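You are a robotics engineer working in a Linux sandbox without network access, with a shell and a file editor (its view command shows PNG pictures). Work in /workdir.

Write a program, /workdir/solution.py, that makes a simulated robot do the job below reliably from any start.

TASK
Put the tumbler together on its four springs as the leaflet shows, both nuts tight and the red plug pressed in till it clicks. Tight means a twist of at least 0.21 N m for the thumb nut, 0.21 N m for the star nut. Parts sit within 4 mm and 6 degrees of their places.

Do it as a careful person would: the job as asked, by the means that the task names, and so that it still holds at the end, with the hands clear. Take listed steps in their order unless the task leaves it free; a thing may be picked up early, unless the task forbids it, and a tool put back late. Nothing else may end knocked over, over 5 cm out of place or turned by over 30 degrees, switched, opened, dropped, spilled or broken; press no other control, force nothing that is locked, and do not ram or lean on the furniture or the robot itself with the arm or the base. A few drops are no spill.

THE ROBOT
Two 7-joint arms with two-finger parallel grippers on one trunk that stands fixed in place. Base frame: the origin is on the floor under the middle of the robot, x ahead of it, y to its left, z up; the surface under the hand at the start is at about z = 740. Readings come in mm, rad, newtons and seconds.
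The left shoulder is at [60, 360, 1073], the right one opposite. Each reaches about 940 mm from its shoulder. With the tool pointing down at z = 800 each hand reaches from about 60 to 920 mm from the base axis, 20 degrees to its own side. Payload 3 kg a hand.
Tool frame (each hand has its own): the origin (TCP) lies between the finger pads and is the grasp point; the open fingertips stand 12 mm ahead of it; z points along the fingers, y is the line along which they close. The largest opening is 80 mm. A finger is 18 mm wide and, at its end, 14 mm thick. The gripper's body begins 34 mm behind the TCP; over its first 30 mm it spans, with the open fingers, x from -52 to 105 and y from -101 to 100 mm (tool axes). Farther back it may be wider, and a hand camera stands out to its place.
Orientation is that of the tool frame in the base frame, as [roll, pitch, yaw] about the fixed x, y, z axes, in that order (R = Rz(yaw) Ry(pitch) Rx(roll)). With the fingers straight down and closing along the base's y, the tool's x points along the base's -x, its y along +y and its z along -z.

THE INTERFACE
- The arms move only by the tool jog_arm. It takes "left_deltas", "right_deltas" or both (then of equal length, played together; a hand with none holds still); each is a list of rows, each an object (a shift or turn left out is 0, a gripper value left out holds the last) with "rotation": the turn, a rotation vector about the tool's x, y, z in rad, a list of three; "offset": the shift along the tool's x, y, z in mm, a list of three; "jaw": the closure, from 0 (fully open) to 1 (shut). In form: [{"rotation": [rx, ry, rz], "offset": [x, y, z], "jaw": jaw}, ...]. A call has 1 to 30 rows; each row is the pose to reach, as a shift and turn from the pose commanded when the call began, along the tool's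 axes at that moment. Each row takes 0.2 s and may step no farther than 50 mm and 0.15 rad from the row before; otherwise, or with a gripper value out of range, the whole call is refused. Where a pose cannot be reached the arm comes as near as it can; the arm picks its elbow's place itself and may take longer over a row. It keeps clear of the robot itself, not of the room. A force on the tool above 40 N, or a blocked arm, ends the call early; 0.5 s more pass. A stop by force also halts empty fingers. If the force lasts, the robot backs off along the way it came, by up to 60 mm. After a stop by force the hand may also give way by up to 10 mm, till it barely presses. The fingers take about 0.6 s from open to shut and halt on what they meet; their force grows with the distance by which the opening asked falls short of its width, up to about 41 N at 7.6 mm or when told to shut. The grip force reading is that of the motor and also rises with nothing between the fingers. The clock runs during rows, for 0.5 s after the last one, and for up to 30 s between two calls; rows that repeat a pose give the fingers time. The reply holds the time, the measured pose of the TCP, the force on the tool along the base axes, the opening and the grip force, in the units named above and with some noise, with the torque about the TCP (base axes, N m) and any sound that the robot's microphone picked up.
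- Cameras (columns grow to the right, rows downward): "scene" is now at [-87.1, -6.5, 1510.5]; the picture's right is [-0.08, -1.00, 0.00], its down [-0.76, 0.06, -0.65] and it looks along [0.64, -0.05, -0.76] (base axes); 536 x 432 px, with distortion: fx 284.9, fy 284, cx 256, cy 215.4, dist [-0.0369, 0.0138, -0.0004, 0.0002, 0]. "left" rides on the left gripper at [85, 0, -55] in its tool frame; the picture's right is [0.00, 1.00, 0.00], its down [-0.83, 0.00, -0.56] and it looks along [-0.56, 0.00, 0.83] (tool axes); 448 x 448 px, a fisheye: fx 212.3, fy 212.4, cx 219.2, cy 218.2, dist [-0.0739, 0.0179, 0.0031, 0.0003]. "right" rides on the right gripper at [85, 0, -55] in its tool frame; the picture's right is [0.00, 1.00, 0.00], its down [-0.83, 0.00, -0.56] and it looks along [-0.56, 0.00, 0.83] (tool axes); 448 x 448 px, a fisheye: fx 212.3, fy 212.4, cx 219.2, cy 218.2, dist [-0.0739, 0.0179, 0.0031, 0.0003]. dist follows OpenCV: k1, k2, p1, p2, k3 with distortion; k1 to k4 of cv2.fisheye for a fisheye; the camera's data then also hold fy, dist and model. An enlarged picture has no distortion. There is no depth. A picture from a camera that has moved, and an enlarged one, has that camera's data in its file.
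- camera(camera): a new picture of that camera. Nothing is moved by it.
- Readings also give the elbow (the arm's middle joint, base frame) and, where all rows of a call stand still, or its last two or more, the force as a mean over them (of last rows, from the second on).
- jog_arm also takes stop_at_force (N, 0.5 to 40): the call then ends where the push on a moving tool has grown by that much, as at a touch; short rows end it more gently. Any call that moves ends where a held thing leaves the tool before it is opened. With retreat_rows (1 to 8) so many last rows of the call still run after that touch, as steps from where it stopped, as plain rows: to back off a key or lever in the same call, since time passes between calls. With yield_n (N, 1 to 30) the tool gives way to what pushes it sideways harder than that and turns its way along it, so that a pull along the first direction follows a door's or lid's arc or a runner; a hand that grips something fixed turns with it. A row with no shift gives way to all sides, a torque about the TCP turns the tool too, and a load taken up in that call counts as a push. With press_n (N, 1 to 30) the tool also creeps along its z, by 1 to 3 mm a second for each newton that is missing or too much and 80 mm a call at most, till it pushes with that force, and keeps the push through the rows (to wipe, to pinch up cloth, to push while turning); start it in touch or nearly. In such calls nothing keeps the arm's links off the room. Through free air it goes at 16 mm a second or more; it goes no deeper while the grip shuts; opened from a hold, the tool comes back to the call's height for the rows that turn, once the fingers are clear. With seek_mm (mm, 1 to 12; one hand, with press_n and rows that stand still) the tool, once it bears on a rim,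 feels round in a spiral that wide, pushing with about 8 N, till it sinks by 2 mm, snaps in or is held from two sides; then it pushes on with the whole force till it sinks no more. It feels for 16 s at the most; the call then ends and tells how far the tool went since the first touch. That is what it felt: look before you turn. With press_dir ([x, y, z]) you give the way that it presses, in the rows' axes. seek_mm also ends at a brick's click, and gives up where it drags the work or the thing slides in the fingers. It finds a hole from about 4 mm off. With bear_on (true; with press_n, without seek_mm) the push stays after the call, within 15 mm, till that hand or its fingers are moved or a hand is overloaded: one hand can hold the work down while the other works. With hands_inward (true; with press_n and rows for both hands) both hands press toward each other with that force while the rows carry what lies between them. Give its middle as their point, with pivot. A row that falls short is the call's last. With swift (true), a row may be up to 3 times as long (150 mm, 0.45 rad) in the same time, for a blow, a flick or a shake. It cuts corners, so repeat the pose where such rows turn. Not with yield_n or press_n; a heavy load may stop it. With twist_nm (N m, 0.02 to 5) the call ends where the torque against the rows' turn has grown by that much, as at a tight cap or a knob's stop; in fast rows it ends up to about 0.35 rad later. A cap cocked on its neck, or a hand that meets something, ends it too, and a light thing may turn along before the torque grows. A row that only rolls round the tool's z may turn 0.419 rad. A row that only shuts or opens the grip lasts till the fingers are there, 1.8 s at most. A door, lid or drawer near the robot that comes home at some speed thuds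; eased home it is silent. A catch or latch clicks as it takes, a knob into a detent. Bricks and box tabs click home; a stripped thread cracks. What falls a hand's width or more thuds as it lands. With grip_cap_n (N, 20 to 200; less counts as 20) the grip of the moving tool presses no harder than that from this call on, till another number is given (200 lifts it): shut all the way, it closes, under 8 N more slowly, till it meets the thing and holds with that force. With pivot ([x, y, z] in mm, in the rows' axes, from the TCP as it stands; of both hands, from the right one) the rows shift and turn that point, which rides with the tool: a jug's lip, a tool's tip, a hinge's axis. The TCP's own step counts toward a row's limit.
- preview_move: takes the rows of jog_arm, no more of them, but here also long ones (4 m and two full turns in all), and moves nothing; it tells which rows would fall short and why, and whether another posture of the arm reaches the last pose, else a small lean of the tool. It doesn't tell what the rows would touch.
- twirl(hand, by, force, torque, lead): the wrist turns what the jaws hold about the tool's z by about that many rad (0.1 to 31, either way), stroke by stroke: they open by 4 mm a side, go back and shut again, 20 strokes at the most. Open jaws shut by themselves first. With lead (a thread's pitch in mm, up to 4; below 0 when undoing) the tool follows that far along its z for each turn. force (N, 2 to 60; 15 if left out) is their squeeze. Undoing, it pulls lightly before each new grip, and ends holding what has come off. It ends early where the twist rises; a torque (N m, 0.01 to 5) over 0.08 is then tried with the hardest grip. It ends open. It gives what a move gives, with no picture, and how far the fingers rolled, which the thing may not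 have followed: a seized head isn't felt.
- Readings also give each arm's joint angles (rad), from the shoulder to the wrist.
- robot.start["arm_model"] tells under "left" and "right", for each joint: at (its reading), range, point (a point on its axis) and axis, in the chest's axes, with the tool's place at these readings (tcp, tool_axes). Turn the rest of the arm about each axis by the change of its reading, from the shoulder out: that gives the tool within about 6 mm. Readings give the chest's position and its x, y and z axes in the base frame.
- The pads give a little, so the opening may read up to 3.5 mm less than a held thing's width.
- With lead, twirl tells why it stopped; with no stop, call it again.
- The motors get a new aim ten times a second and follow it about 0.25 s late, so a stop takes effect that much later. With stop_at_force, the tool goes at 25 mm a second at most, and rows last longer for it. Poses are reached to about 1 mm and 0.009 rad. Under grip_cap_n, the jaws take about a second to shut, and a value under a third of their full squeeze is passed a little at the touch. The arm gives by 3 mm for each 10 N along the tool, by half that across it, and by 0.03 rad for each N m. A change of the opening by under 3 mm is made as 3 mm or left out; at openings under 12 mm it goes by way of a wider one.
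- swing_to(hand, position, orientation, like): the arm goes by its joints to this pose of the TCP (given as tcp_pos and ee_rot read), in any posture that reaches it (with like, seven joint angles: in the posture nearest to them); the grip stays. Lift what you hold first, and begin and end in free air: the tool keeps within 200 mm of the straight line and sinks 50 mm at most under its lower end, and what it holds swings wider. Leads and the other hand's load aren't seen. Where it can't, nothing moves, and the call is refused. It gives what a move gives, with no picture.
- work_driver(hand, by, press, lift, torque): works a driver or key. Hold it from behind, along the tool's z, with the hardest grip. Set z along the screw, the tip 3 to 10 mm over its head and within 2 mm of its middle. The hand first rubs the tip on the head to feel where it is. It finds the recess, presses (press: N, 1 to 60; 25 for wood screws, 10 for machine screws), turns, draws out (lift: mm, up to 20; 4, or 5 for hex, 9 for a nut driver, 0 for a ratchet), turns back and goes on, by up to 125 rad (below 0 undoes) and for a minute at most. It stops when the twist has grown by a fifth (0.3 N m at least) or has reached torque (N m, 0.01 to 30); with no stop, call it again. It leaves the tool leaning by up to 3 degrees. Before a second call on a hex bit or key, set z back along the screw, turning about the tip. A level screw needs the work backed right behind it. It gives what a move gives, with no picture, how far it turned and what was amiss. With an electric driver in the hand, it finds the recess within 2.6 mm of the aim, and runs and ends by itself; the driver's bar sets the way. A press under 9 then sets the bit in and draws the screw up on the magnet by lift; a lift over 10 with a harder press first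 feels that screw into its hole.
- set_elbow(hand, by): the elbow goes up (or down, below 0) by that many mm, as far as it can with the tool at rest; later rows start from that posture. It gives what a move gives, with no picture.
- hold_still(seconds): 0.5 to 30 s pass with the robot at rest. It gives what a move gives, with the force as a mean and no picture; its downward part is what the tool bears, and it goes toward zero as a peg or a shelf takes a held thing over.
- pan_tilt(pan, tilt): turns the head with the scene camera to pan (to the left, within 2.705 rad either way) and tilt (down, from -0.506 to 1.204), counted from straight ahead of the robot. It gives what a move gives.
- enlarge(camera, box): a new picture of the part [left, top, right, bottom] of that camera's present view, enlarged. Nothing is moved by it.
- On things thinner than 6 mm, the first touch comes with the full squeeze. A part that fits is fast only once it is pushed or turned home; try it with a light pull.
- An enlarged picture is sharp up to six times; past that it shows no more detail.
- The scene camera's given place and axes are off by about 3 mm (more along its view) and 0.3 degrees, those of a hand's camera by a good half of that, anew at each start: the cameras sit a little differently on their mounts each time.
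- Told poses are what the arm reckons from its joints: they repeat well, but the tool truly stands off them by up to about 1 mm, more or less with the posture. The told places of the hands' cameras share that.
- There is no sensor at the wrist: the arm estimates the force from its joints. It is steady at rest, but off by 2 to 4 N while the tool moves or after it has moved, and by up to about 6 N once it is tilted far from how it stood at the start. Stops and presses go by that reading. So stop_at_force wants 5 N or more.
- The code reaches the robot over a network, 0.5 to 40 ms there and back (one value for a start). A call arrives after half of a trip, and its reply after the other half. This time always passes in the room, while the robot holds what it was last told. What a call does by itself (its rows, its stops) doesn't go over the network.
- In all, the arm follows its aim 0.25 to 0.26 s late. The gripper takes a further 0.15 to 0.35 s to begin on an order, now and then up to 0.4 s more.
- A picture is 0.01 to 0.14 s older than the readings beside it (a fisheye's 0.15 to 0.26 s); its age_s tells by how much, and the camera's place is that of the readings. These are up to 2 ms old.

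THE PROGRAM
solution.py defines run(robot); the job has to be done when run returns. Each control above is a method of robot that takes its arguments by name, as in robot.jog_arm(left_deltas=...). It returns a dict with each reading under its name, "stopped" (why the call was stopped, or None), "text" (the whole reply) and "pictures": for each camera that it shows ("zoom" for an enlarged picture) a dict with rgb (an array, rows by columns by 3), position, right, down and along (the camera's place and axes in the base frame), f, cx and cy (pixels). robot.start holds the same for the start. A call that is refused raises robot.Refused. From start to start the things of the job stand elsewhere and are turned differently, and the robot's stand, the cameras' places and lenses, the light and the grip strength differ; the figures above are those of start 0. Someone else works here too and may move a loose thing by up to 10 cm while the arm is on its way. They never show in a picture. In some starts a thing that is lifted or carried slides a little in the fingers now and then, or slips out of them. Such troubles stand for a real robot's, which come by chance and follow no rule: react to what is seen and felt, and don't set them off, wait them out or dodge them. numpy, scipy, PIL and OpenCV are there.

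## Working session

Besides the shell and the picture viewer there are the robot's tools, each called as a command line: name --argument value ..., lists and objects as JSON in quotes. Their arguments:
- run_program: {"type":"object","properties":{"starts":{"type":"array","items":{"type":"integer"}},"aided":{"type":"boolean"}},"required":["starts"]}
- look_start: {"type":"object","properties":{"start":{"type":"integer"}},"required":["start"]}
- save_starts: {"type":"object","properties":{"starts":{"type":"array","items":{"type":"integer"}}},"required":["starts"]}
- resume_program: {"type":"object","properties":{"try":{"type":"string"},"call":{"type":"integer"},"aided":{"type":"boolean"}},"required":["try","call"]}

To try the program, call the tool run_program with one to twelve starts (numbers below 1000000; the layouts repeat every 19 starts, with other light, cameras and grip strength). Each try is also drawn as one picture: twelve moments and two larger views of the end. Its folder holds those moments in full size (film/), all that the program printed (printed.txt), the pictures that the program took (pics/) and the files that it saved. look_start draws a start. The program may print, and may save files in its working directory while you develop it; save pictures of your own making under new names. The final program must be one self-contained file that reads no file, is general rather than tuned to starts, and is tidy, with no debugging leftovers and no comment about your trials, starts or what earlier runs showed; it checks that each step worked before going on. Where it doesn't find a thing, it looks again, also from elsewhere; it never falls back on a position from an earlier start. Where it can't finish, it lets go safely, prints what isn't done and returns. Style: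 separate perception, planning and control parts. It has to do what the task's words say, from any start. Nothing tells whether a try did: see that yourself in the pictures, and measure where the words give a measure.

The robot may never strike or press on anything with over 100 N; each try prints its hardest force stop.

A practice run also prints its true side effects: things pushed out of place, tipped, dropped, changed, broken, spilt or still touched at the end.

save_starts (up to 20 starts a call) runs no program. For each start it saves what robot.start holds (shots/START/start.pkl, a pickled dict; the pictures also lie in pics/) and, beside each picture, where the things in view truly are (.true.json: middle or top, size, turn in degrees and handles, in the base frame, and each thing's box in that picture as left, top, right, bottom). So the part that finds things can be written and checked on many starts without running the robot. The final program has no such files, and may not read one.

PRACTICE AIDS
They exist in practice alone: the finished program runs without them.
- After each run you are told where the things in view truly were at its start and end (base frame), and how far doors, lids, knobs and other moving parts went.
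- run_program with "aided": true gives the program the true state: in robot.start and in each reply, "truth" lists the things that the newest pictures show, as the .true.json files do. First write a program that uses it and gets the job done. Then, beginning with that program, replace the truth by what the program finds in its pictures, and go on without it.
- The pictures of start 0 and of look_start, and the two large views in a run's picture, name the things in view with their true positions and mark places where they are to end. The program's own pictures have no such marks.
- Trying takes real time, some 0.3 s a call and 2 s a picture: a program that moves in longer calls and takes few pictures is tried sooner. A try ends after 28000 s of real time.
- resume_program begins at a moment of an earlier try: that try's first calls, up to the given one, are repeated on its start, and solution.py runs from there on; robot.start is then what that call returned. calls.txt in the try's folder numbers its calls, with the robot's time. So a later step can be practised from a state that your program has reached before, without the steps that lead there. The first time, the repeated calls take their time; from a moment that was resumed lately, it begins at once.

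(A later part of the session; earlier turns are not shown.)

```bash
cd /workdir; cat src/e_job.py
```

```text
# ---------------------------------------------------------------------------------------------
# The job
# ---------------------------------------------------------------------------------------------

NOMINAL_TABLE = 740.0
HOVER = 100.0            # above a grasp
PLAIN = 0.33             # the least score of a part that is really there
EASY = 6.5               # the highest cost of a grasp that leaves room to spare
SURVEY_SHIFTS = ((0, 0), (-50, 90), (-50, -90))
SEARCH = [np.zeros(2)] + [reach * heading(k * np.pi / 3 + reach) for reach in (1.3, 2.6) for k in (0, 3, 1, 4, 2, 5)]
NUT_TURNS = 6.0
WRENCH_HEIGHT = {THUMB_NUT: 21.7, STAR_NUT: 22.0}    # of the TCP above the nut's seat, clear of the rod's tip
TIGHT = 0.36             # N m; the springs start to tip at about 0.5


class Job:
    def __init__(self, robot):
        self.arms = {side: Arm(robot, side) for side in SIDES}
        self.world = World(NOMINAL_TABLE)
        self.doubted = []
        self.survey_views = None

    def run(self):
        self.retry("find the base", self.measure_base, look_first=True)
        for step in STEPS:
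            self.retry(f"fit the {step.part.name}", self.fit_next)

    def retry(self, aim, action, look_first=False):
        for attempt in range(6):
            try:
                if attempt or look_first:
                    self.empty_hands()
                    self.survey(SURVEY_SHIFTS[attempt // 2])
                return action()
            except Mishap as mishap:
                print(f"While trying to {aim}: {mishap}.")
        raise Failure(f"could not {aim}")

    # Sharing the room between the arms

    def park(self, arm):
        spot = pose_at(380, 520 * SIDES[arm.side], self.world.table + 360)
        if apart(arm.aim, spot) > 1:
            arm.travel(self.world.relief(), spot + pose_at(yaw=np.clip(arm.aim[5], -1.2, 1.2)))

    def other(self, arm):
        return next(other for other in self.arms.values() if other is not arm)

    def send(self, arm, goal):
        self.park(self.other(arm))
        arm.travel(self.world.relief(), goal)

    def nearest_arm(self, pose):
        return self.arms[min(SIDES, key=lambda side: stretch(side, pose_at(*pose[:3])))]

    def fitters(self):
        """The sides whose arms reach the top of the tumbler."""
        return [side for side in SIDES if stretch(side, pose_at(*self.world.base[:2], self.world.table + 270)) < 700]

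    def empty_hands(self):
        for arm in self.arms.values():
            if arm.load is not None:
                self.put_aside(arm)

    # Looking

    def survey(self, shift=(0, 0)):
        """Maps the table from four places and finds the parts that are still loose."""
        world, views = self.world, []
        for arm in self.arms.values():
            arm.go(at_height(arm.aim, max(arm.aim[2], world.table + 330)))
            arm.open(WIDEST_OPENING)
        for side, arm in self.arms.items():
            for x, yaw in ((480, 0), (730, -SIDES[side] * np.pi)):
                self.send(arm, pose_at(x + shift[0], 190 * SIDES[side] - 40 + shift[1], world.table + 330, yaw=yaw))
                views.append(arm.look_round())
            arm.table_tint = table_tint(views[-2], world.table)
        tints = [table_tint(view, world.table) for view in views]
        self.survey_views = views, tints
        heights = carve(views, tints, world.table)
        cover = world.cover()
        wanted = [(cover.part, world.table + cover.pose[2])] + [(step.part, world.table) for step in STEPS[world.done:]]
        tumbler, *loose = identify(views, tints, footprints(heights), wanted, self.doubted)
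        if world.base is None:
            if tumbler is None:
                raise Mishap("the base is not to be seen")
            world.base = tumbler.pose
        elif tumbler is not None and apart(tumbler.pose, world.base) > 15:
            world.base[:2] = tumbler.pose[:2]
        world.loose = [thing for thing in loose if thing is not None]
        for thing in [Thing(BASE, world.base), *world.loose]:
            erase(heights, thing)
        world.clutter = heights
        self.refine_base()

    def refine_base(self):
        """Corrects the base's pose by a close look at the widest part on top."""
        world = self.world
        cover = world.on_base(world.cover())
        view = self.look_down_on(self.nearest_arm(cover.pose), raised(cover.pose, cover.part.bulk[0][1] + 12), 90)
        pose, score = locate([view], cover.part, cover.pose, 18)
        if score < PLAIN and not world.done:
            world.base = None
            raise Mishap("the base is not where it was seen")
        if score >= PLAIN and apart(pose, world.base) > 1:
            world.base[:2] = pose[:2]
            world.base[5] = pose[5] if cover.part is BASE else world.base[5]

    def look_down_on(self, arm, centre, radius):
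        """A view from straight above, in which a round part shows without bias."""
        self.send(arm, plan_view(self.world.relief(), arm.side, arm.aim, centre, max(115, 1.9 * radius), arm.hull,
                                 arm.mount))
        return arm.look_at(centre, radius)

    def measure_base(self):
        """Finds the table's height by touch, calibrates both cameras on the pegs and reads the label."""
        world = self.world
        arm, top = self.nearest_arm(world.base), world.table + BASE.height
        arm.squeeze(20)
        self.send(arm, pose_at(*world.base[:2], top + 45, yaw=arm.aim[5]))
        touch = arm.lower(top, step=1.5) - 12
        arm.go(at_height(arm.aim, top + 45))
        if abs(touch - top) > 10:
            raise Mishap("the base is not under the hand")
        world.table = world.base[2] = touch - BASE.height
        self.calibrate(arm)
        self.calibrate(self.other(arm))
        self.survey()
        world.base[5] = filler_side(*self.survey_views, world.base)

    def calibrate(self, arm):
        world, views = self.world, []
        arm.open(WIDEST_OPENING)
        wrist_angles = np.linspace(WRIST_RANGE[0] + 0.45, WRIST_RANGE[1] - 0.45, 4)
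        for height, angles in ((205, wrist_angles[::-1]), (115, wrist_angles)):
            for angle in angles:
                pose = pose_at(*world.base[:2], world.table + height, yaw=yaw_with(arm.side, world.base, angle))
                pose[:2] -= max(0, stretch(arm.side, pose) - 690) * heading(bearing(arm.side, pose))
                self.send(arm, pose)
                views.append(arm.look_at(raised(world.base, PEG_TOP), 62))
        solved = calibrate(views, world.base)
        if solved is None:
            world.base = None
            raise Mishap(f"the {arm.side} camera does not see the pegs")
        arm.mount, world.base = solved

    # Picking up and putting aside

    def best_grasp(self, sides, thing, ways, stage=0):
        goal = self.world.base if thing.part is LID and ways == UPRIGHT else None
        return plan_grasp(self.world.relief(thing, stage), thing, ways, {s: self.arms[s].aim[5] for s in sides}, goal)

    def clear_the_way(self):
        """Moves those loose parts that the next step would put out of the hands' reach."""
        for thing in list(self.world.loose):
            def cost(stage):
                return self.best_grasp(SIDES, thing, ways_for(thing.part), stage).cost

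            turn, done = TURN_OF[thing.part], self.world.done
            if done < turn and cost(turn) > EASY and min(cost(turn), cost(done + 1)) > cost(done) + 1:
                self.shift(thing)

    def shift(self, thing):
        """Takes a part in whatever way there is room for, and puts it where it can be taken upright."""
        side = self.best_grasp(SIDES, thing, ways_for(thing.part)).side
        if side is None:
            raise Mishap(f"no hand can get at the {thing.part.name}")
        self.pick(self.arms[side], thing, ways_for(thing.part))
        return self.put_aside(self.arms[side])

    def fetch(self, part):
        """Takes the part upright with an arm that can fit it, and gives that arm."""
        things = [thing for thing in self.world.loose if thing.part is part]
        if not things:
            raise Mishap(f"the {part.name} is not to be seen")
        thing = min(things, key=lambda thing: self.best_grasp(SIDES, thing, ways_for(part)).cost)
        for _ in range(3):
            self.inspect(thing)
            grasp = self.best_grasp(self.fitters(), thing, UPRIGHT)
            if grasp.cost < EASY:
                self.pick(self.arms[grasp.side], thing, UPRIGHT)
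                return self.arms[grasp.side]
            thing = self.shift(thing)
        raise Mishap(f"the {part.name} cannot be taken upright")

    def inspect(self, thing, arm=None):
        """Measures a loose part's pose from straight above, unless that hand has just done so."""
        part = thing.part
        arm = arm or self.arms[self.best_grasp(SIDES, thing, ways_for(part)).side or self.nearest_arm(thing.pose).side]
        if arm.inspected == (thing, arm.aim.tobytes()):
            return
        view = self.look_down_on(arm, raised(thing.pose, part.bulk[0][1]), part.radius + 20)
        pose, score = locate([view], part, thing.pose, 12)
        if score < PLAIN or tint_error(view, part, pose, arm.table_tint) > 2:
            self.doubted.append(thing)
            raise Mishap(f"the {part.name} is not where it was seen")
        thing.pose, arm.inspected = pose, (thing, arm.aim.tobytes())

    def pick(self, arm, thing, ways):
        part = thing.part
        self.inspect(thing, arm)
        grasp = self.best_grasp([arm.side], thing, ways)
        if grasp.side is None:
            raise Mishap(f"the {arm.side} hand cannot get at the {part.name}")
        arm.open(grasp.opening)
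        self.send(arm, raised(grasp.pose, HOVER))
        view = arm.look_at(raised(thing.pose, part.bulk[0][1]), part.radius + 18)
        again, score = locate([view], part, thing.pose, 10)
        if score < PLAIN - 0.1 or apart(again, thing.pose) > 5:
            raise Mishap(f"the {part.name} has been moved")
        if arm.lower(grasp.pose[2] + 14, step=5, force=8) < grasp.pose[2] + 17:
            arm.settle(raised(grasp.pose, 4))
            arm.lower(grasp.pose[2], force=8)
        blocked = arm.pose[2] > grasp.pose[2] + 2.5
        if not blocked:
            arm.squeeze(part.squeeze)
        if blocked or not -4.5 < arm.gap - part.grip_width < 2.5:
            arm.open(grasp.opening)
            arm.go(raised(grasp.pose, HOVER))
            raise Mishap(f"the fingers missed the {part.name}")
        self.world.loose.remove(thing)
        arm.load = Thing(part, compose(invert(arm.pose), thing.pose))
        arm.load.pose[1] = part.grip_aside * np.sign(arm.load.pose[1]) + part.grip_z * -np.sin(arm.pose[3])
        arm.first_sight = self.sight_load(arm, arm.load.pose)
        arm.go(raised(arm.aim, 25))

    def sight_load(self, arm, guess):
        """The pose of the load in the hand's frame, as the hand's camera sees it."""
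        part = arm.load.part
        view = arm.look_at(compose(arm.pose, raised(arm.load.pose, part.bulk[0][1])), part.radius + 12)
        return fit([View(view.picture, pose_at(), arm.mount)], part.edges, guess, pose_at(3, 0, 3, pitch=0.1))[0]

    def check_load(self, arm):
        """Allows for a slide of the load in the fingers."""
        sight = self.sight_load(arm, arm.first_sight)
        slide = sight - arm.first_sight

    def put_aside(self, arm):
        load = arm.load
        goal = plan_parking(self.world, arm.side, arm.aim, load, self.fitters())
        self.send(arm, raised(goal, 25))
        self.check_load(arm)
        arm.lower(goal[2] - 1)
        thing = Thing(load.part, pose_at(*place(arm.pose, load.pose[:3])[:2], self.world.table,
                                         yaw=arm.pose[5] + load.pose[5]))
        self.let_go(arm)
        self.world.loose.append(thing)
        return thing

    def let_go(self, arm):
        arm.open(max(arm.gap + 12, 24))
        arm.go(raised(arm.aim, HOVER))

    # Fitting

    def fit_next(self):
        world = self.world
        part = STEPS[world.done].part
        ways_to_fit = {SPRING: self.fit_spring, PLATE: self.fit_plate, THUMB_NUT: self.fit_nut,
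                       STAR_NUT: self.fit_nut, PLUG: self.fit_plug}
        self.clear_the_way()
        arm = self.fetch(part)
        seat = ways_to_fit.get(part, self.fit_on_rod)(arm, world.on_base(STEPS[world.done]).pose)
        self.confirm(arm, Thing(part, seat))
        world.done += 1

    def confirm(self, arm, thing):
        """Checks by a slanting view, in which a wrong height shows too, that the part sits in its place."""
        part = thing.part
        view = arm.look_at(raised(thing.pose, part.bulk[0][1]), part.radius + 15)
        pose, score = locate([view], part, thing.pose, 6)
        if score < PLAIN - 0.1 or apart(pose, thing.pose) > 4:
            raise Mishap(f"the {part.name} does not sit in its place")

    def aim_at(self, arm, edges, pose, z, name):
        """The true pose of a peg, rod or hole whose rim is z above the given pose."""
        view = self.look_down_on(arm, raised(pose, z), 20)
        pose, score = fit([view], edges, pose, pose_at(6, 6), coarse=0.5)
        if score < PLAIN:
            raise Mishap(f"the {name} is not where it was")
        return pose

    def insert(self, arm, seat, meets, ends, play=2.0, across=None):
        """Lowers the load over its seat, from where its foot meets the rim to where it ends."""
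        for shift in SEARCH:
            self.check_load(arm)
            hand = plan_mounting(arm.side, arm.aim, arm.load, seat, across) + pose_at(*shift)
            above_foot = hand[2] - seat[2]
            self.send(arm, at_height(hand, meets + above_foot + 30))
            arm.settle(at_height(hand, meets + above_foot + 4))
            if arm.lower(ends + above_foot - 1) < ends + above_foot + play:
                return
            arm.go(at_height(arm.aim, meets + above_foot + 30))
        raise Mishap(f"the {arm.load.part.name} does not go on")

    def fit_spring(self, arm, seat):
        peg = self.aim_at(arm, PEG.edges, at_height(seat, self.world.table), PEG_TOP, "peg")
        seat = at_height(peg, seat[2])
        self.insert(arm, seat, peg[2] + PEG_TOP, seat[2])
        self.let_go(arm)
        return seat

    def fit_plate(self, arm, seat):
        world = self.world
        self.find_plate_pegs(arm)
        view = self.look_down_on(arm, world.base + pose_at(*-40 * heading(arm.aim[5]), BASE.height), 110)
        base, score = fit([view], BASE.edges[:1], world.base, pose_at(6, 6))
        if score < PLAIN - 0.1 or apart(base, world.base) > 2:
            raise Mishap("the base is not where it was")
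        self.insert(arm, seat, world.table + BASE.height + SPRING.height, seat[2])
        self.let_go(arm)
        return seat

    def find_plate_pegs(self, arm):
        """The pegs are under the plate, so the other hand looks at it from below."""
        world, watcher, sign = self.world, self.other(arm), SIDES[arm.side]
        shown = pose_at(540, 60 * sign, world.table + 340, yaw=-sign * np.pi / 2)
        self.send(arm, shown)
        watcher.open(WIDEST_OPENING)
        spot = pose_at(540, -74 * sign, world.table + 190, pitch=np.radians(-50), yaw=sign * np.pi / 2)
        watcher.travel(world.relief(), raised(spot, world.relief().lift_needed(watcher.side, spot[None], watcher.hull)[0]))
        turns = []
        for turn in (0.0, 0.35, 0.7):
            arm.go(shown + pose_at(yaw=sign * turn))
            plate = compose(arm.pose, arm.load.pose)
            view = watcher.look_at(plate, 70)
            plate = fit([view], PLATE_UNDERSIDE[:1], plate, pose_at(4, 4, 4))[0]
            plate = fit([view], PLATE_UNDERSIDE[1:], plate, pose_at(yaw=np.pi / 4))[0]
            turns.append(nearest_angle(plate[5] - arm.pose[5], turns[0] if turns else 0.0, np.pi / 2))
        arm.go(shown)
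        watcher.go(watcher.aim - pose_at(y=60 * sign))
        self.park(watcher)
        if np.median(np.abs(turns - np.median(turns))) > 0.025:
            raise Mishap("the plate's pegs cannot be made out")
        arm.load.pose[5] = np.median(turns)

    def over_rod(self, arm, seat):
        """Finds the rod. Gives the seat right under its tip, and the tip's height."""
        plate = self.world.on_base(STEPS[TURN_OF[PLATE]]).pose
        plate = self.aim_at(arm, ROD_EDGES, plate, ROD_TOP, "rod")
        return at_height(plate, seat[2]), plate[2] + ROD_TOP

    def fit_on_rod(self, arm, seat):
        """Lowers the part as far as the palm clears the rod; it slides the rest of the way."""
        seat, tip = self.over_rod(arm, seat)
        self.insert(arm, seat, tip, max(seat[2], tip - 31.5 + arm.load.pose[2]))
        self.let_go(arm)
        return seat

    def fit_nut(self, arm, seat):
        seat, tip = self.over_rod(arm, seat)
        nut = arm.load.part
        self.insert(arm, seat, tip, seat[2] + 4, play=5)
        arm.open(nut.grip_width + 10)
        arm.go(at_height(arm.aim, seat[2] + WRENCH_HEIGHT[nut]))
        turned = 0.0
        while turned < 2 * np.pi * (NUT_TURNS + 4):
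            rolled, resisted = arm.twirl(np.clip(2 * np.pi * (NUT_TURNS + 0.3) - turned, 4, 20), 0.25)
            turned += max(rolled, 1.0)
            if (resisted or turned > 2 * np.pi * NUT_TURNS) and self.tighten(arm, nut, seat):
                arm.go(raised(arm.aim, HOVER))
                return seat
        arm.go(raised(arm.aim, HOVER))
        raise Failure(f"the {nut.name} does not get tight")

    def tighten(self, arm, nut, seat):
        """Turns in small steps with the hardest grip, and tells whether the twist reached TIGHT.

        Each move leaves another error in the twist's reading, so readings are averaged.
        """
        def nudge():
            arm.follow([arm.aim - pose_at(yaw=0.02)] * 2)
            return arm.read("torque")[2], arm.read("force")[2]

        arm.open(nut.grip_width + 14)
        arm.go(pose_at(*seat[:2], seat[2] + WRENCH_HEIGHT[nut], yaw=arm.aim[5] if wrist_allows(
            arm.side, arm.aim - pose_at(yaw=1.2)) else arm.aim[5] + 1.3))
        idle = np.mean([nudge() for _ in range(8)], 0)
        arm.squeeze(200)
        felt, tight = [], False
        while not tight and len(felt) < 40:
            felt.append(nudge() - idle)
            twist, lift = np.mean(felt[-5:], 0)[0], np.mean(felt[-2:], 0)[1]
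            tight = len(felt) >= 4 and (twist > TIGHT or twist > 0.7 * TIGHT and lift > 3)
        arm.follow([arm.aim + pose_at(yaw=0.04)] * 2)
        arm.open(nut.grip_width + 14)
        return tight

    def fit_plug(self, arm, seat):
        lid = self.world.on_base(STEPS[TURN_OF[LID]]).pose
        hole = self.aim_at(arm, FILLER_EDGES, at_height(seat, lid[2]), 9.5, "filler hole")
        seat = at_height(hole, seat[2])
        self.insert(arm, seat, seat[2] + 6, seat[2] + 1, across=lid[5])
        touch, idle = arm.aim, arm.read("force")[2]
        clicked = "snap" in str(arm.readings.get("heard"))
        while not clicked and arm.read("force")[2] - idle < 32 and touch[2] - arm.aim[2] < 16:
            stopped = arm.follow([raised(arm.aim, -1.2)] * 2)
            clicked = any(sound in str(arm.readings.get("heard")) for sound in ("snap", "click"))
            if stopped:
                break
        arm.move(touch, step=4)
        if not clicked:
            arm.go(raised(touch, 40))
            raise Mishap("the plug does not click")
        self.let_go(arm)
        return seat

    def finish(self):
        """Puts down what the hands still hold and takes them clear."""
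        try:
            self.empty_hands()
            for arm in self.arms.values():
                self.park(arm)
        except (Failure, Mishap) as trouble:
            print(f"The hands could not be cleared: {trouble}.")


def run(robot):
    job = Job(robot)
    try:
        job.run()
    except (Failure, robot.Refused) as trouble:
        print(f"Stopped: {trouble}. Not fitted: {', '.join(step.part.name for step in STEPS[job.world.done:])}.")
    else:
        print("The tumbler is put together.")
    job.finish()
```

```bash
cd /workdir; cat src/b_perception.py; cat src/d_control.py
```

```text
# ---------------------------------------------------------------------------------------------
# Perception
# ---------------------------------------------------------------------------------------------

CELL = 2.0
GRID = np.stack(np.meshgrid(np.arange(220, 1060, CELL), np.arange(-660, 660, CELL), indexing="ij"), -1)
LOW, TALLEST = 35.0, 270.0
TINT_SPREAD = np.array([0.25, 0.45, 0.8])
WORST_MISMATCH = 2.2


def cells_of(points):
    index = np.round((points[..., :2] - GRID[0, 0]) / CELL).astype(int)
    return tuple(np.clip(index[..., k], 0, GRID.shape[k] - 1) for k in (0, 1))


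def distances_from(centre):
    return np.hypot(GRID[..., 0] - centre[0], GRID[..., 1] - centre[1])


def sample(image, pixels, order=1):
    return ndimage.map_coordinates(image, [pixels[..., 1], pixels[..., 0]], order=order)


@dataclass
class Mount:
    """Where a camera sits in its hand's frame. The rows of axes are right, down and along."""
    origin: np.ndarray
    axes: np.ndarray

    def adjusted(self, change):
        return Mount(self.origin + change[:3], self.axes @ Rotation.from_rotvec(change[3:]).as_matrix().T)


class View:
    """A picture, with the pose of the hand whose camera took it."""

    def __init__(self, picture, hand, mount):
        self.picture, self.hand, self.mount = picture, hand, mount
        self.origin = place(hand, mount.origin)
        self.axes = mount.axes @ axes_of(hand).T
        self._gradients = {}
        self._tints = None

    def project(self, points):
        lens = self.picture
        x, y, z = np.moveaxis((np.asarray(points, float) - self.origin) @ self.axes.T, -1, 0)
        if lens.get("model") == "fisheye":
            off_axis = np.hypot(x, y) + 1e-9
            angle = np.arctan2(off_axis, z)
            gain = angle * np.polyval([*lens["dist"][::-1], 1], angle ** 2) / off_axis
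        else:
            gain = 1 / np.maximum(z, 1e-3)
        return np.stack([lens["f"] * gain * x + lens["cx"], lens.get("fy", lens["f"]) * gain * y + lens["cy"]], -1)

    def scale(self, point):
        """Pixels per mm at this point."""
        return float(np.linalg.norm(self.project(point + self.axes[0]) - self.project(point)))

    def slant(self, point):
        """The angle between the vertical and the line of sight to this point."""
        return float(np.arctan2(apart(self.origin, point), self.origin[2] - point[2]))

    @property
    def tints(self):
        """Log red/green, green/blue and green: a change of light only shifts these."""
        if self._tints is None:
            logs = np.log(cv2.GaussianBlur(self.picture["rgb"].astype(np.float32), (0, 0), 0.7) + 4)
            self._tints = np.dstack([logs[..., 0] - logs[..., 1], logs[..., 1] - logs[..., 2], logs[..., 1]])
        return self._tints

    def tints_at(self, points):
        """The tints of those of the points that lie in the picture."""
        pixels = np.round(self.project(points)).astype(int).reshape(-1, 2)
        pixels = pixels[((pixels >= 0) & (pixels < self.tints.shape[1::-1])).all(1)]
        return self.tints[pixels[:, 1], pixels[:, 0]]

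    def support(self, points, tangents, blur):
        """How plainly, from 0 to 1, the picture has an edge along the tangent at each point."""
        blur = round(max(blur, 0.8), 1)
        if blur not in self._gradients:
            image = self.picture["rgb"].astype(np.float32)
            image = cv2.GaussianBlur(image / image.mean(), (0, 0), blur) * 1.25 * blur
            gx, gy = cv2.Sobel(image, -1, 1, 0, ksize=1), cv2.Sobel(image, -1, 0, 1, ksize=1)
            self._gradients[blur] = (gx * gx - gy * gy).mean(2), 2 * (gx * gy).mean(2)
        pixels = self.project(points)
        tx, ty = np.moveaxis(self.project(points + 0.01 * tangents) - pixels, -1, 0)
        straight, diagonal = (sample(image, pixels) for image in self._gradients[blur])
        energy = (straight * (ty * ty - tx * tx) - 2 * diagonal * tx * ty) / (tx * tx + ty * ty + 1e-18)
        contrast = np.sqrt(np.maximum(energy, 0))
        return contrast / (contrast + 0.12)


def trace(edges, pose, eye):
    """The points and tangents of a part's edges at this pose, as they show from the eye."""
    axes = axes_of(pose)
    traced = [edge((eye - pose[:3]) @ axes) for edge in edges]
    points, tangents = (np.vstack(arrays) @ axes.T for arrays in zip(*traced))
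    return points + pose[:3], tangents


def best_on_grid(views, edges, centre, offsets, blur):
    """The pose, among the centre plus all combinations of offsets, that the views support best."""
    shifts = np.array(list(itertools.product(*offsets[:3])))
    best = centre, -1.0
    for turn in itertools.product(*offsets[3:]):
        pose = centre + np.r_[0, 0, 0, turn]
        scores = np.zeros(len(shifts))
        for view in views:
            points, tangents = trace(edges, pose, view.origin)
            scores += view.support(points + shifts[:, None], tangents, blur * view.scale(centre[:3])).mean(1)
        if scores.max() / len(views) > best[1]:
            best = pose + np.r_[shifts[scores.argmax()], 0, 0, 0], float(scores.max() / len(views))
    return best


def fit(views, edges, guess, span, coarse=0.8, fine=0.25):
    """Searches within span of the guess for the pose at which the edges show. Gives pose and score.

    coarse and fine are the blur, in mm, of the first search and of the last refinement.
    """
    lever = np.linalg.norm(trace(edges, pose_at(), np.array([1.0, 0, 1]))[0], axis=1).mean()
    unit = np.r_[np.ones(3), np.full(3, 1 / lever)]
    counts = np.ceil(span / (1.2 * coarse * unit)).astype(int)
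    pose, score = best_on_grid(views, edges, guess,
                               [np.linspace(-s, s, 2 * n + 1) for s, n in zip(span, counts)], coarse)
    for blur, step in ((coarse, coarse / 2), (2 * fine, fine), (fine, fine / 2), (fine, fine / 6)):
        offsets = [np.array([0, -step, step]) * u if s else [0.0] for s, u in zip(span, unit)]
        for _ in range(8):
            previous = pose
            pose, score = best_on_grid(views, edges, pose, offsets, min(blur, coarse))
            if np.allclose(pose, previous) or (np.abs(pose - guess) > 1.2 * span + 1e-9).any():
                break
    return pose, score


def locate(views, part, guess, reach, coarse=0.8):
    """Finds an upright part at the guess's height. A part that is not round may have any turn."""
    if part.radius > 40:
        guess = fit(views, part.edges[:1], guess, pose_at(reach, reach), max(coarse, reach / 15))[0]
        reach = 3.0
    return fit(views, part.edges, guess, pose_at(reach, reach, yaw=part.period / 2), coarse)


def circle(centre, radius, count=32):
    return ring(radius, 0, count=count)(None)[0] + centre[:3]


def tint_error(view, part, pose, table_tint):
    """How far the colour at this pose is from the part's; up to about 1 for the part itself."""
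    seen = view.tints_at(circle(raised(pose, part.face[1]), part.face[0]))
    if len(seen) < 8:
        return np.inf
    return float(np.linalg.norm((np.median(seen, 0) - table_tint - part.tint) / TINT_SPREAD))


def table_tint(view, table):
    """The table's colour: the commonest one in front of the robot."""
    spots = GRID[60:280:3, 180:480:3].reshape(-1, 2)
    seen = view.tints_at(np.c_[spots, np.full(len(spots), table)])
    tint = np.median(seen, 0)
    return np.median(seen[np.abs(seen - tint)[:, :2].max(1) < 0.15], 0)


def bare_table(view, tint):
    """The pixels that show nothing but the table."""
    hue = tint[:2] / np.linalg.norm(tint[:2])
    strength = view.tints[..., :2] @ hue / np.linalg.norm(tint[:2])
    stray = view.tints[..., :2] @ [hue[1], -hue[0]]
    shade = view.tints[..., 2] - tint[2]
    mask = (strength > 0.55) & (strength < 1.6) & (np.abs(stray) < 0.11) & (shade > -1.1) & (shade < 0.4)
    labels, _ = ndimage.label(ndimage.binary_erosion(mask, np.ones((3, 3))))
    return (np.bincount(labels.ravel()) > 600)[labels] & (labels > 0)


def carve(views, tints, table):
    """The height above the table up to which each cell may be taken: no view sees the table through it."""
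    masks = [bare_table(view, tint).astype(np.uint8) for view, tint in zip(views, tints)]
    heights = np.zeros(GRID.shape[:2], np.float32)
    taken = np.ones(GRID.shape[:2], bool)
    for z in np.arange(5, TALLEST, 10):
        points = np.c_[GRID[taken], np.full(taken.sum(), table + z)]
        taken[taken] = ~np.any([sample(mask, view.project(points), 0) for view, mask in zip(views, masks)], 0)
        heights[taken] = z + 10
    return trimmed(heights)


def trimmed(heights):
    """Carving leaves a peak over every wide thing. Those in front are taken down; a leaflet behind leans back."""
    rows, beyond = np.arange(len(heights))[:, None], 2 * len(heights)
    before = CELL * (rows - np.maximum.accumulate(np.where(heights > 0, -beyond, rows), 0))
    behind = CELL * (np.minimum.accumulate(np.where(heights > 0, beyond, rows)[::-1], 0)[::-1] - rows)
    wide, in_front = before + behind > 170, GRID[..., 0] + behind < 780
    peak = 1.5 * CELL * ndimage.distance_transform_edt(heights > 0)
    slope = np.minimum(1.95 * before, TALLEST)
    return np.select([ndimage.maximum_filter(wide & in_front, 9), wide & (before < 150), wide],
                     [np.minimum(heights, LOW), slope, heights],
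                     np.clip(heights - peak, np.minimum(heights, LOW), None)).astype(np.float32)


def footprints(heights):
    """The middle and the radius of every round spot that stands on the table."""
    inside = ndimage.distance_transform_edt(ndimage.binary_fill_holes(heights > 0) & ~wide_gaps(heights)) * CELL
    smooth = ndimage.gaussian_filter(inside, 1.0)
    peaks = (smooth == ndimage.maximum_filter(smooth, 11)) & (inside > 3.5) & (inside < 95)
    return list(zip(GRID[peaks], inside[peaks]))


def wide_gaps(heights):
    labels, _ = ndimage.label(heights == 0)
    return (np.bincount(labels.ravel()) > 150)[labels] & (labels > 0)


def mismatch(views, tints, part, pose, radius):
    """How badly a footprint of this radius suits the part, and the part's pose there."""
    size_error = abs(radius - part.radius) / (4 + 0.12 * part.radius)
    if size_error > 2.5:
        return np.inf, pose
    steepest = sorted(zip(views, tints), key=lambda sight: sight[0].slant(pose))[:3]

    def colour_error(at):
        return np.median([tint_error(view, part, at, tint) for view, tint in steepest])

    if colour_error(pose) > 2.5:
        return np.inf, pose
    pose, score = locate([view for view, _ in steepest], part, pose, 4 + 0.1 * part.radius, coarse=1.5)
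    return colour_error(pose) + 0.3 * size_error + 4 * (0.6 - score), pose


def identify(views, tints, spots, wanted, doubted):
    """Shares the footprints out among the wanted (part, height of its foot); None where none suits.

    The doubted things did not stand a closer look, and are taken only for want of better ones.
    """
    suits = {(part, z): [mismatch(views, tints, part, pose_at(*centre, z), radius) for centre, radius in spots]
             for part, z in set(wanted)}
    costs = np.array([[min(cost, WORST_MISMATCH) for cost, _ in suits[kind]] for kind in wanted])
    for thing in doubted:
        meant = np.outer([part is thing.part for part, _ in wanted], [apart(thing.pose, at) < 15 for at, _ in spots])
        costs[meant] += 0.7 * (WORST_MISMATCH - costs[meant])
    found = [None] * len(wanted)
    for k, spot in zip(*optimize.linear_sum_assignment(costs)):
        if costs[k, spot] < WORST_MISMATCH:
            found[k] = Thing(wanted[k][0], suits[wanted[k]][spot][1])
    return found


def erase(heights, thing):
    """Takes a known part's own trace out of the carved heights."""
    distance = distances_from(thing.pose)
    labels, _ = ndimage.label(heights > 0)
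    own = np.isin(labels, labels[distance < thing.part.radius]) & (labels > 0)
    alone = own.any() and distance[own].max() < thing.part.radius + 35
    heights[own if alone else distance < thing.part.radius + 8] = 0


def filler_side(views, tints, base):
    """The base's yaw, counted toward the side on which the lid's filler hole belongs.

    The pegs leave four choices, and the label on the wall tells them apart.
    """
    yellowness = []
    for yaw in base[5] + np.arange(4) * np.pi / 2:
        seen = []
        for view, tint in zip(views, tints):
            for angle in yaw + LABEL_TURN + np.linspace(-0.4, 0.4, 9):
                point = np.r_[base[:2] + BASE.radius * heading(angle), base[2] + LABEL_Z]
                sight = (view.origin - point) / np.linalg.norm(view.origin - point)
                if sight[:2] @ heading(angle) > 0.15:
                    seen += [colour[1] - tint[1] for colour in view.tints_at(point)]
        yellowness.append(np.percentile(seen, 75) if seen else 0.1)
    return nearest_angle(base[5] + np.argmin(yellowness) * np.pi / 2, 0.0)


def calibrate(views, base):
    """The camera's true mount and the base's pose, from views of the pegs at several turns of the hand."""
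    sightings = []
    for view in views:
        near = fit([view], BASE.edges[1:], base, pose_at(8, 8, yaw=0.06))[0]
        near = fit([view], BASE.edges[1:], near, pose_at(2, 2, 4, yaw=0.01))[0]
        for at in PEGS:
            peg, score = fit([view], PEG.edges, compose(near, pose_at(*at)), pose_at(0.8, 0.8), 0.5)
            if score > 0.3:
                sightings.append((view, at, view.project(raised(peg, PEG_TOP)[:3]), view.scale(peg[:3])))
    if len(sightings) < 2 * len(views):
        return None

    def solved(change):
        return views[0].mount.adjusted(change[:6]), base + pose_at(*change[6:8], yaw=change[8])

    def errors(change):
        mount, pose = solved(change)
        misses = [(View(view.picture, view.hand, mount).project(place(pose, [*at, PEG_TOP])) - pixel) / scale
                  for view, at, pixel, scale in sightings]
        return np.r_[np.ravel(misses) / 0.2, change[:3] / 3, change[3:6] / 0.004]

    return solved(optimize.least_squares(errors, np.zeros(9), loss="soft_l1", x_scale="jac").x)


# ---------------------------------------------------------------------------------------------
# Control
# ---------------------------------------------------------------------------------------------

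TOOL_AXES = np.diag([-1.0, 1.0, -1.0])    # of the robot's tool frame, in the hand's frame


def eased(demand):
    """Shares of a move, one a row, that start and end softly; demand is its length in full rows."""
    for count in itertools.count(1):
        speeds = np.minimum(np.minimum(np.arange(count), np.arange(count)[::-1]) + 1, 3)
        if speeds.max() / speeds.sum() * demand <= 1:
            return np.cumsum(speeds) / speeds.sum()


class Arm:
    """One arm, with its gripper and its camera."""

    def __init__(self, robot, side):
        self.robot, self.side, self.readings = robot, side, robot.start
        self.aim = self.pose
        self.lens = robot.start["pictures"][side]
        axes = axes_of(self.aim)
        self.mount = Mount((np.array(self.lens["position"]) - self.aim[:3]) @ axes,
                           np.array([self.lens[name] for name in ("right", "down", "along")]) @ axes)
        self.table_tint = None
        self.inspected = None    # the loose part that it last looked down on, and from where
        self.load = None         # the part in the jaws, with its pose in the hand's frame
        self.first_sight = None  # that pose as the camera saw it at the grasp

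    def read(self, name):
        return np.array(self.readings[f"{self.side}_{name}"], float)

    @property
    def pose(self):
        axes = Rotation.from_euler("xyz", self.read("ee_rot")).as_matrix() @ TOOL_AXES
        pose = np.r_[self.read("tcp_pos"), Rotation.from_matrix(axes).as_euler("xyz")]
        pose[5] = nearest_angle(pose[5], yaw_with(self.side, pose, self.read("joint angles")[6]))
        return pose

    @property
    def gap(self):
        return float(self.read("finger_gap"))

    @property
    def hull(self):
        return hand_points(self.gap, self.load)

    def jog(self, rows, **options):
        self.readings = self.robot.jog_arm(**{f"{self.side}_deltas": rows}, **options)

    def follow(self, path, **options):
        """Goes through the poses, one a row. Tells whether it was stopped."""
        axes = axes_of(self.aim) @ TOOL_AXES
        self.jog([{"offset": ((pose - self.aim)[:3] @ axes).tolist(),
                   "rotation": Rotation.from_matrix(axes.T @ axes_of(pose) @ TOOL_AXES).as_rotvec().tolist()}
                  for pose in path], **options)
        stopped = bool(self.readings["stopped"])
        self.aim = self.pose if stopped or "out of reach" in self.readings["text"] else path[-1]
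        if self.load is not None and self.gap < 0.5 * self.load.part.grip_width:
            lost, self.load = self.load, None
            raise Mishap(f"the {lost.part.name} slipped out of the fingers")
        return stopped

    def move(self, goal, step=45.0, **options):
        """Goes straight to the goal by at most step a row. Tells whether it was stopped."""
        start = self.aim
        turn = np.linalg.norm((goal - start)[3:])
        demand = max(np.linalg.norm((goal - start)[:3]) / step, turn / 0.13)
        ends = np.linspace(start, goal, 1 + int(np.ceil(max(demand / 27, turn / 2.9, 1))))
        for begin, end in zip(ends, ends[1:]):
            path = [within_reach(self.side, begin + share * (end - begin)) for share in eased(demand / (len(ends) - 1))]
            if self.follow(path, **options):
                return True
        return False

    def go(self, goal):
        """Moves through free air and checks that it arrived."""
        if np.abs((goal - self.aim) * [1, 1, 1, 100, 100, 100]).max() < 0.2:
            return
        for _ in range(2):
            if self.move(goal, 45.0 if self.load is None else 35.0):
                raise Mishap(f"the {self.side} hand met something: {self.readings['stopped']}")
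            miss = np.abs(self.pose - within_reach(self.side, goal))
            if miss[:3].max() < 5 and miss[3:].max() < 0.05:
                return
        raise Mishap(f"the {self.side} hand cannot get where it should")

    def travel(self, relief, goal):
        """Goes up, across and down to the goal."""
        z = cruise_height(relief, self.side, self.aim, goal, self.hull)
        for pose in (at_height(self.aim, z), at_height(goal, z), goal):
            self.go(pose)

    def settle(self, goal):
        """Comes down to the goal, always the same way, till the load or TCP stands right above its place."""
        point = np.zeros(3) if self.load is None else self.load.pose[:3]
        aim = goal.copy()
        for _ in range(3):
            self.go(aim + pose_at(-2, -2, 10))
            self.follow([aim + pose_at(-1, -1, 5), aim, aim])
            miss = (place(self.pose, point) - place(goal, point))[:2]
            if np.linalg.norm(miss) < 0.3:
                break
            aim = aim - pose_at(*miss)

    def lower(self, z, step=2.5, force=6.0):
        """Feels its way down to z and gives the height reached. A second try sorts out a false touch."""
        goal = at_height(self.aim, z)
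        for _ in range(3):
            before = self.pose[2]
            if not self.move(goal, step, stop_at_force=force) or self.pose[2] < z + 2.5 or before - self.pose[2] < 1:
                break
        return self.pose[2]

    def open(self, gap):
        self.load = None
        self.jog([{"jaw": float(np.clip(1 - gap / WIDEST_OPENING, 0, 1))}])

    def squeeze(self, force):
        self.jog([{"jaw": 1.0}], grip_cap_n=force)

    def twirl(self, by, torque):
        """Turns the nut between the jaws. Gives the turn and whether the twist ended it."""
        self.readings = self.robot.twirl(hand=self.side, by=by, force=15, torque=torque)
        self.aim = self.pose
        return abs(self.readings.get("fingers rolled", 0.0)), bool(self.readings["stopped"])

    def rest(self):
        self.readings = self.robot.hold_still(seconds=0.5)

    def look_round(self):
        self.rest()
        return View(self.robot.camera(camera=self.side)["pictures"][self.side], self.pose, self.mount)

    def look_at(self, centre, radius):
        """An enlarged view of what lies within the radius of this point."""
        self.rest()
        whole = View(self.lens, self.pose, self.mount)
        middle = np.array([self.lens["cx"], self.lens["cy"]])
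        pixel = whole.project(centre[:3])
        half = np.clip(radius * whole.scale(centre[:3]), 38, 125)
        while np.linalg.norm(np.abs(pixel - middle) + half) > 205:
            pixel = middle + 0.95 * (pixel - middle)
        box = np.round(np.r_[pixel - half, pixel + half]).astype(int).tolist()
        return View(self.robot.enlarge(camera=self.side, box=box)["pictures"]["zoom"], self.pose, self.mount)
```

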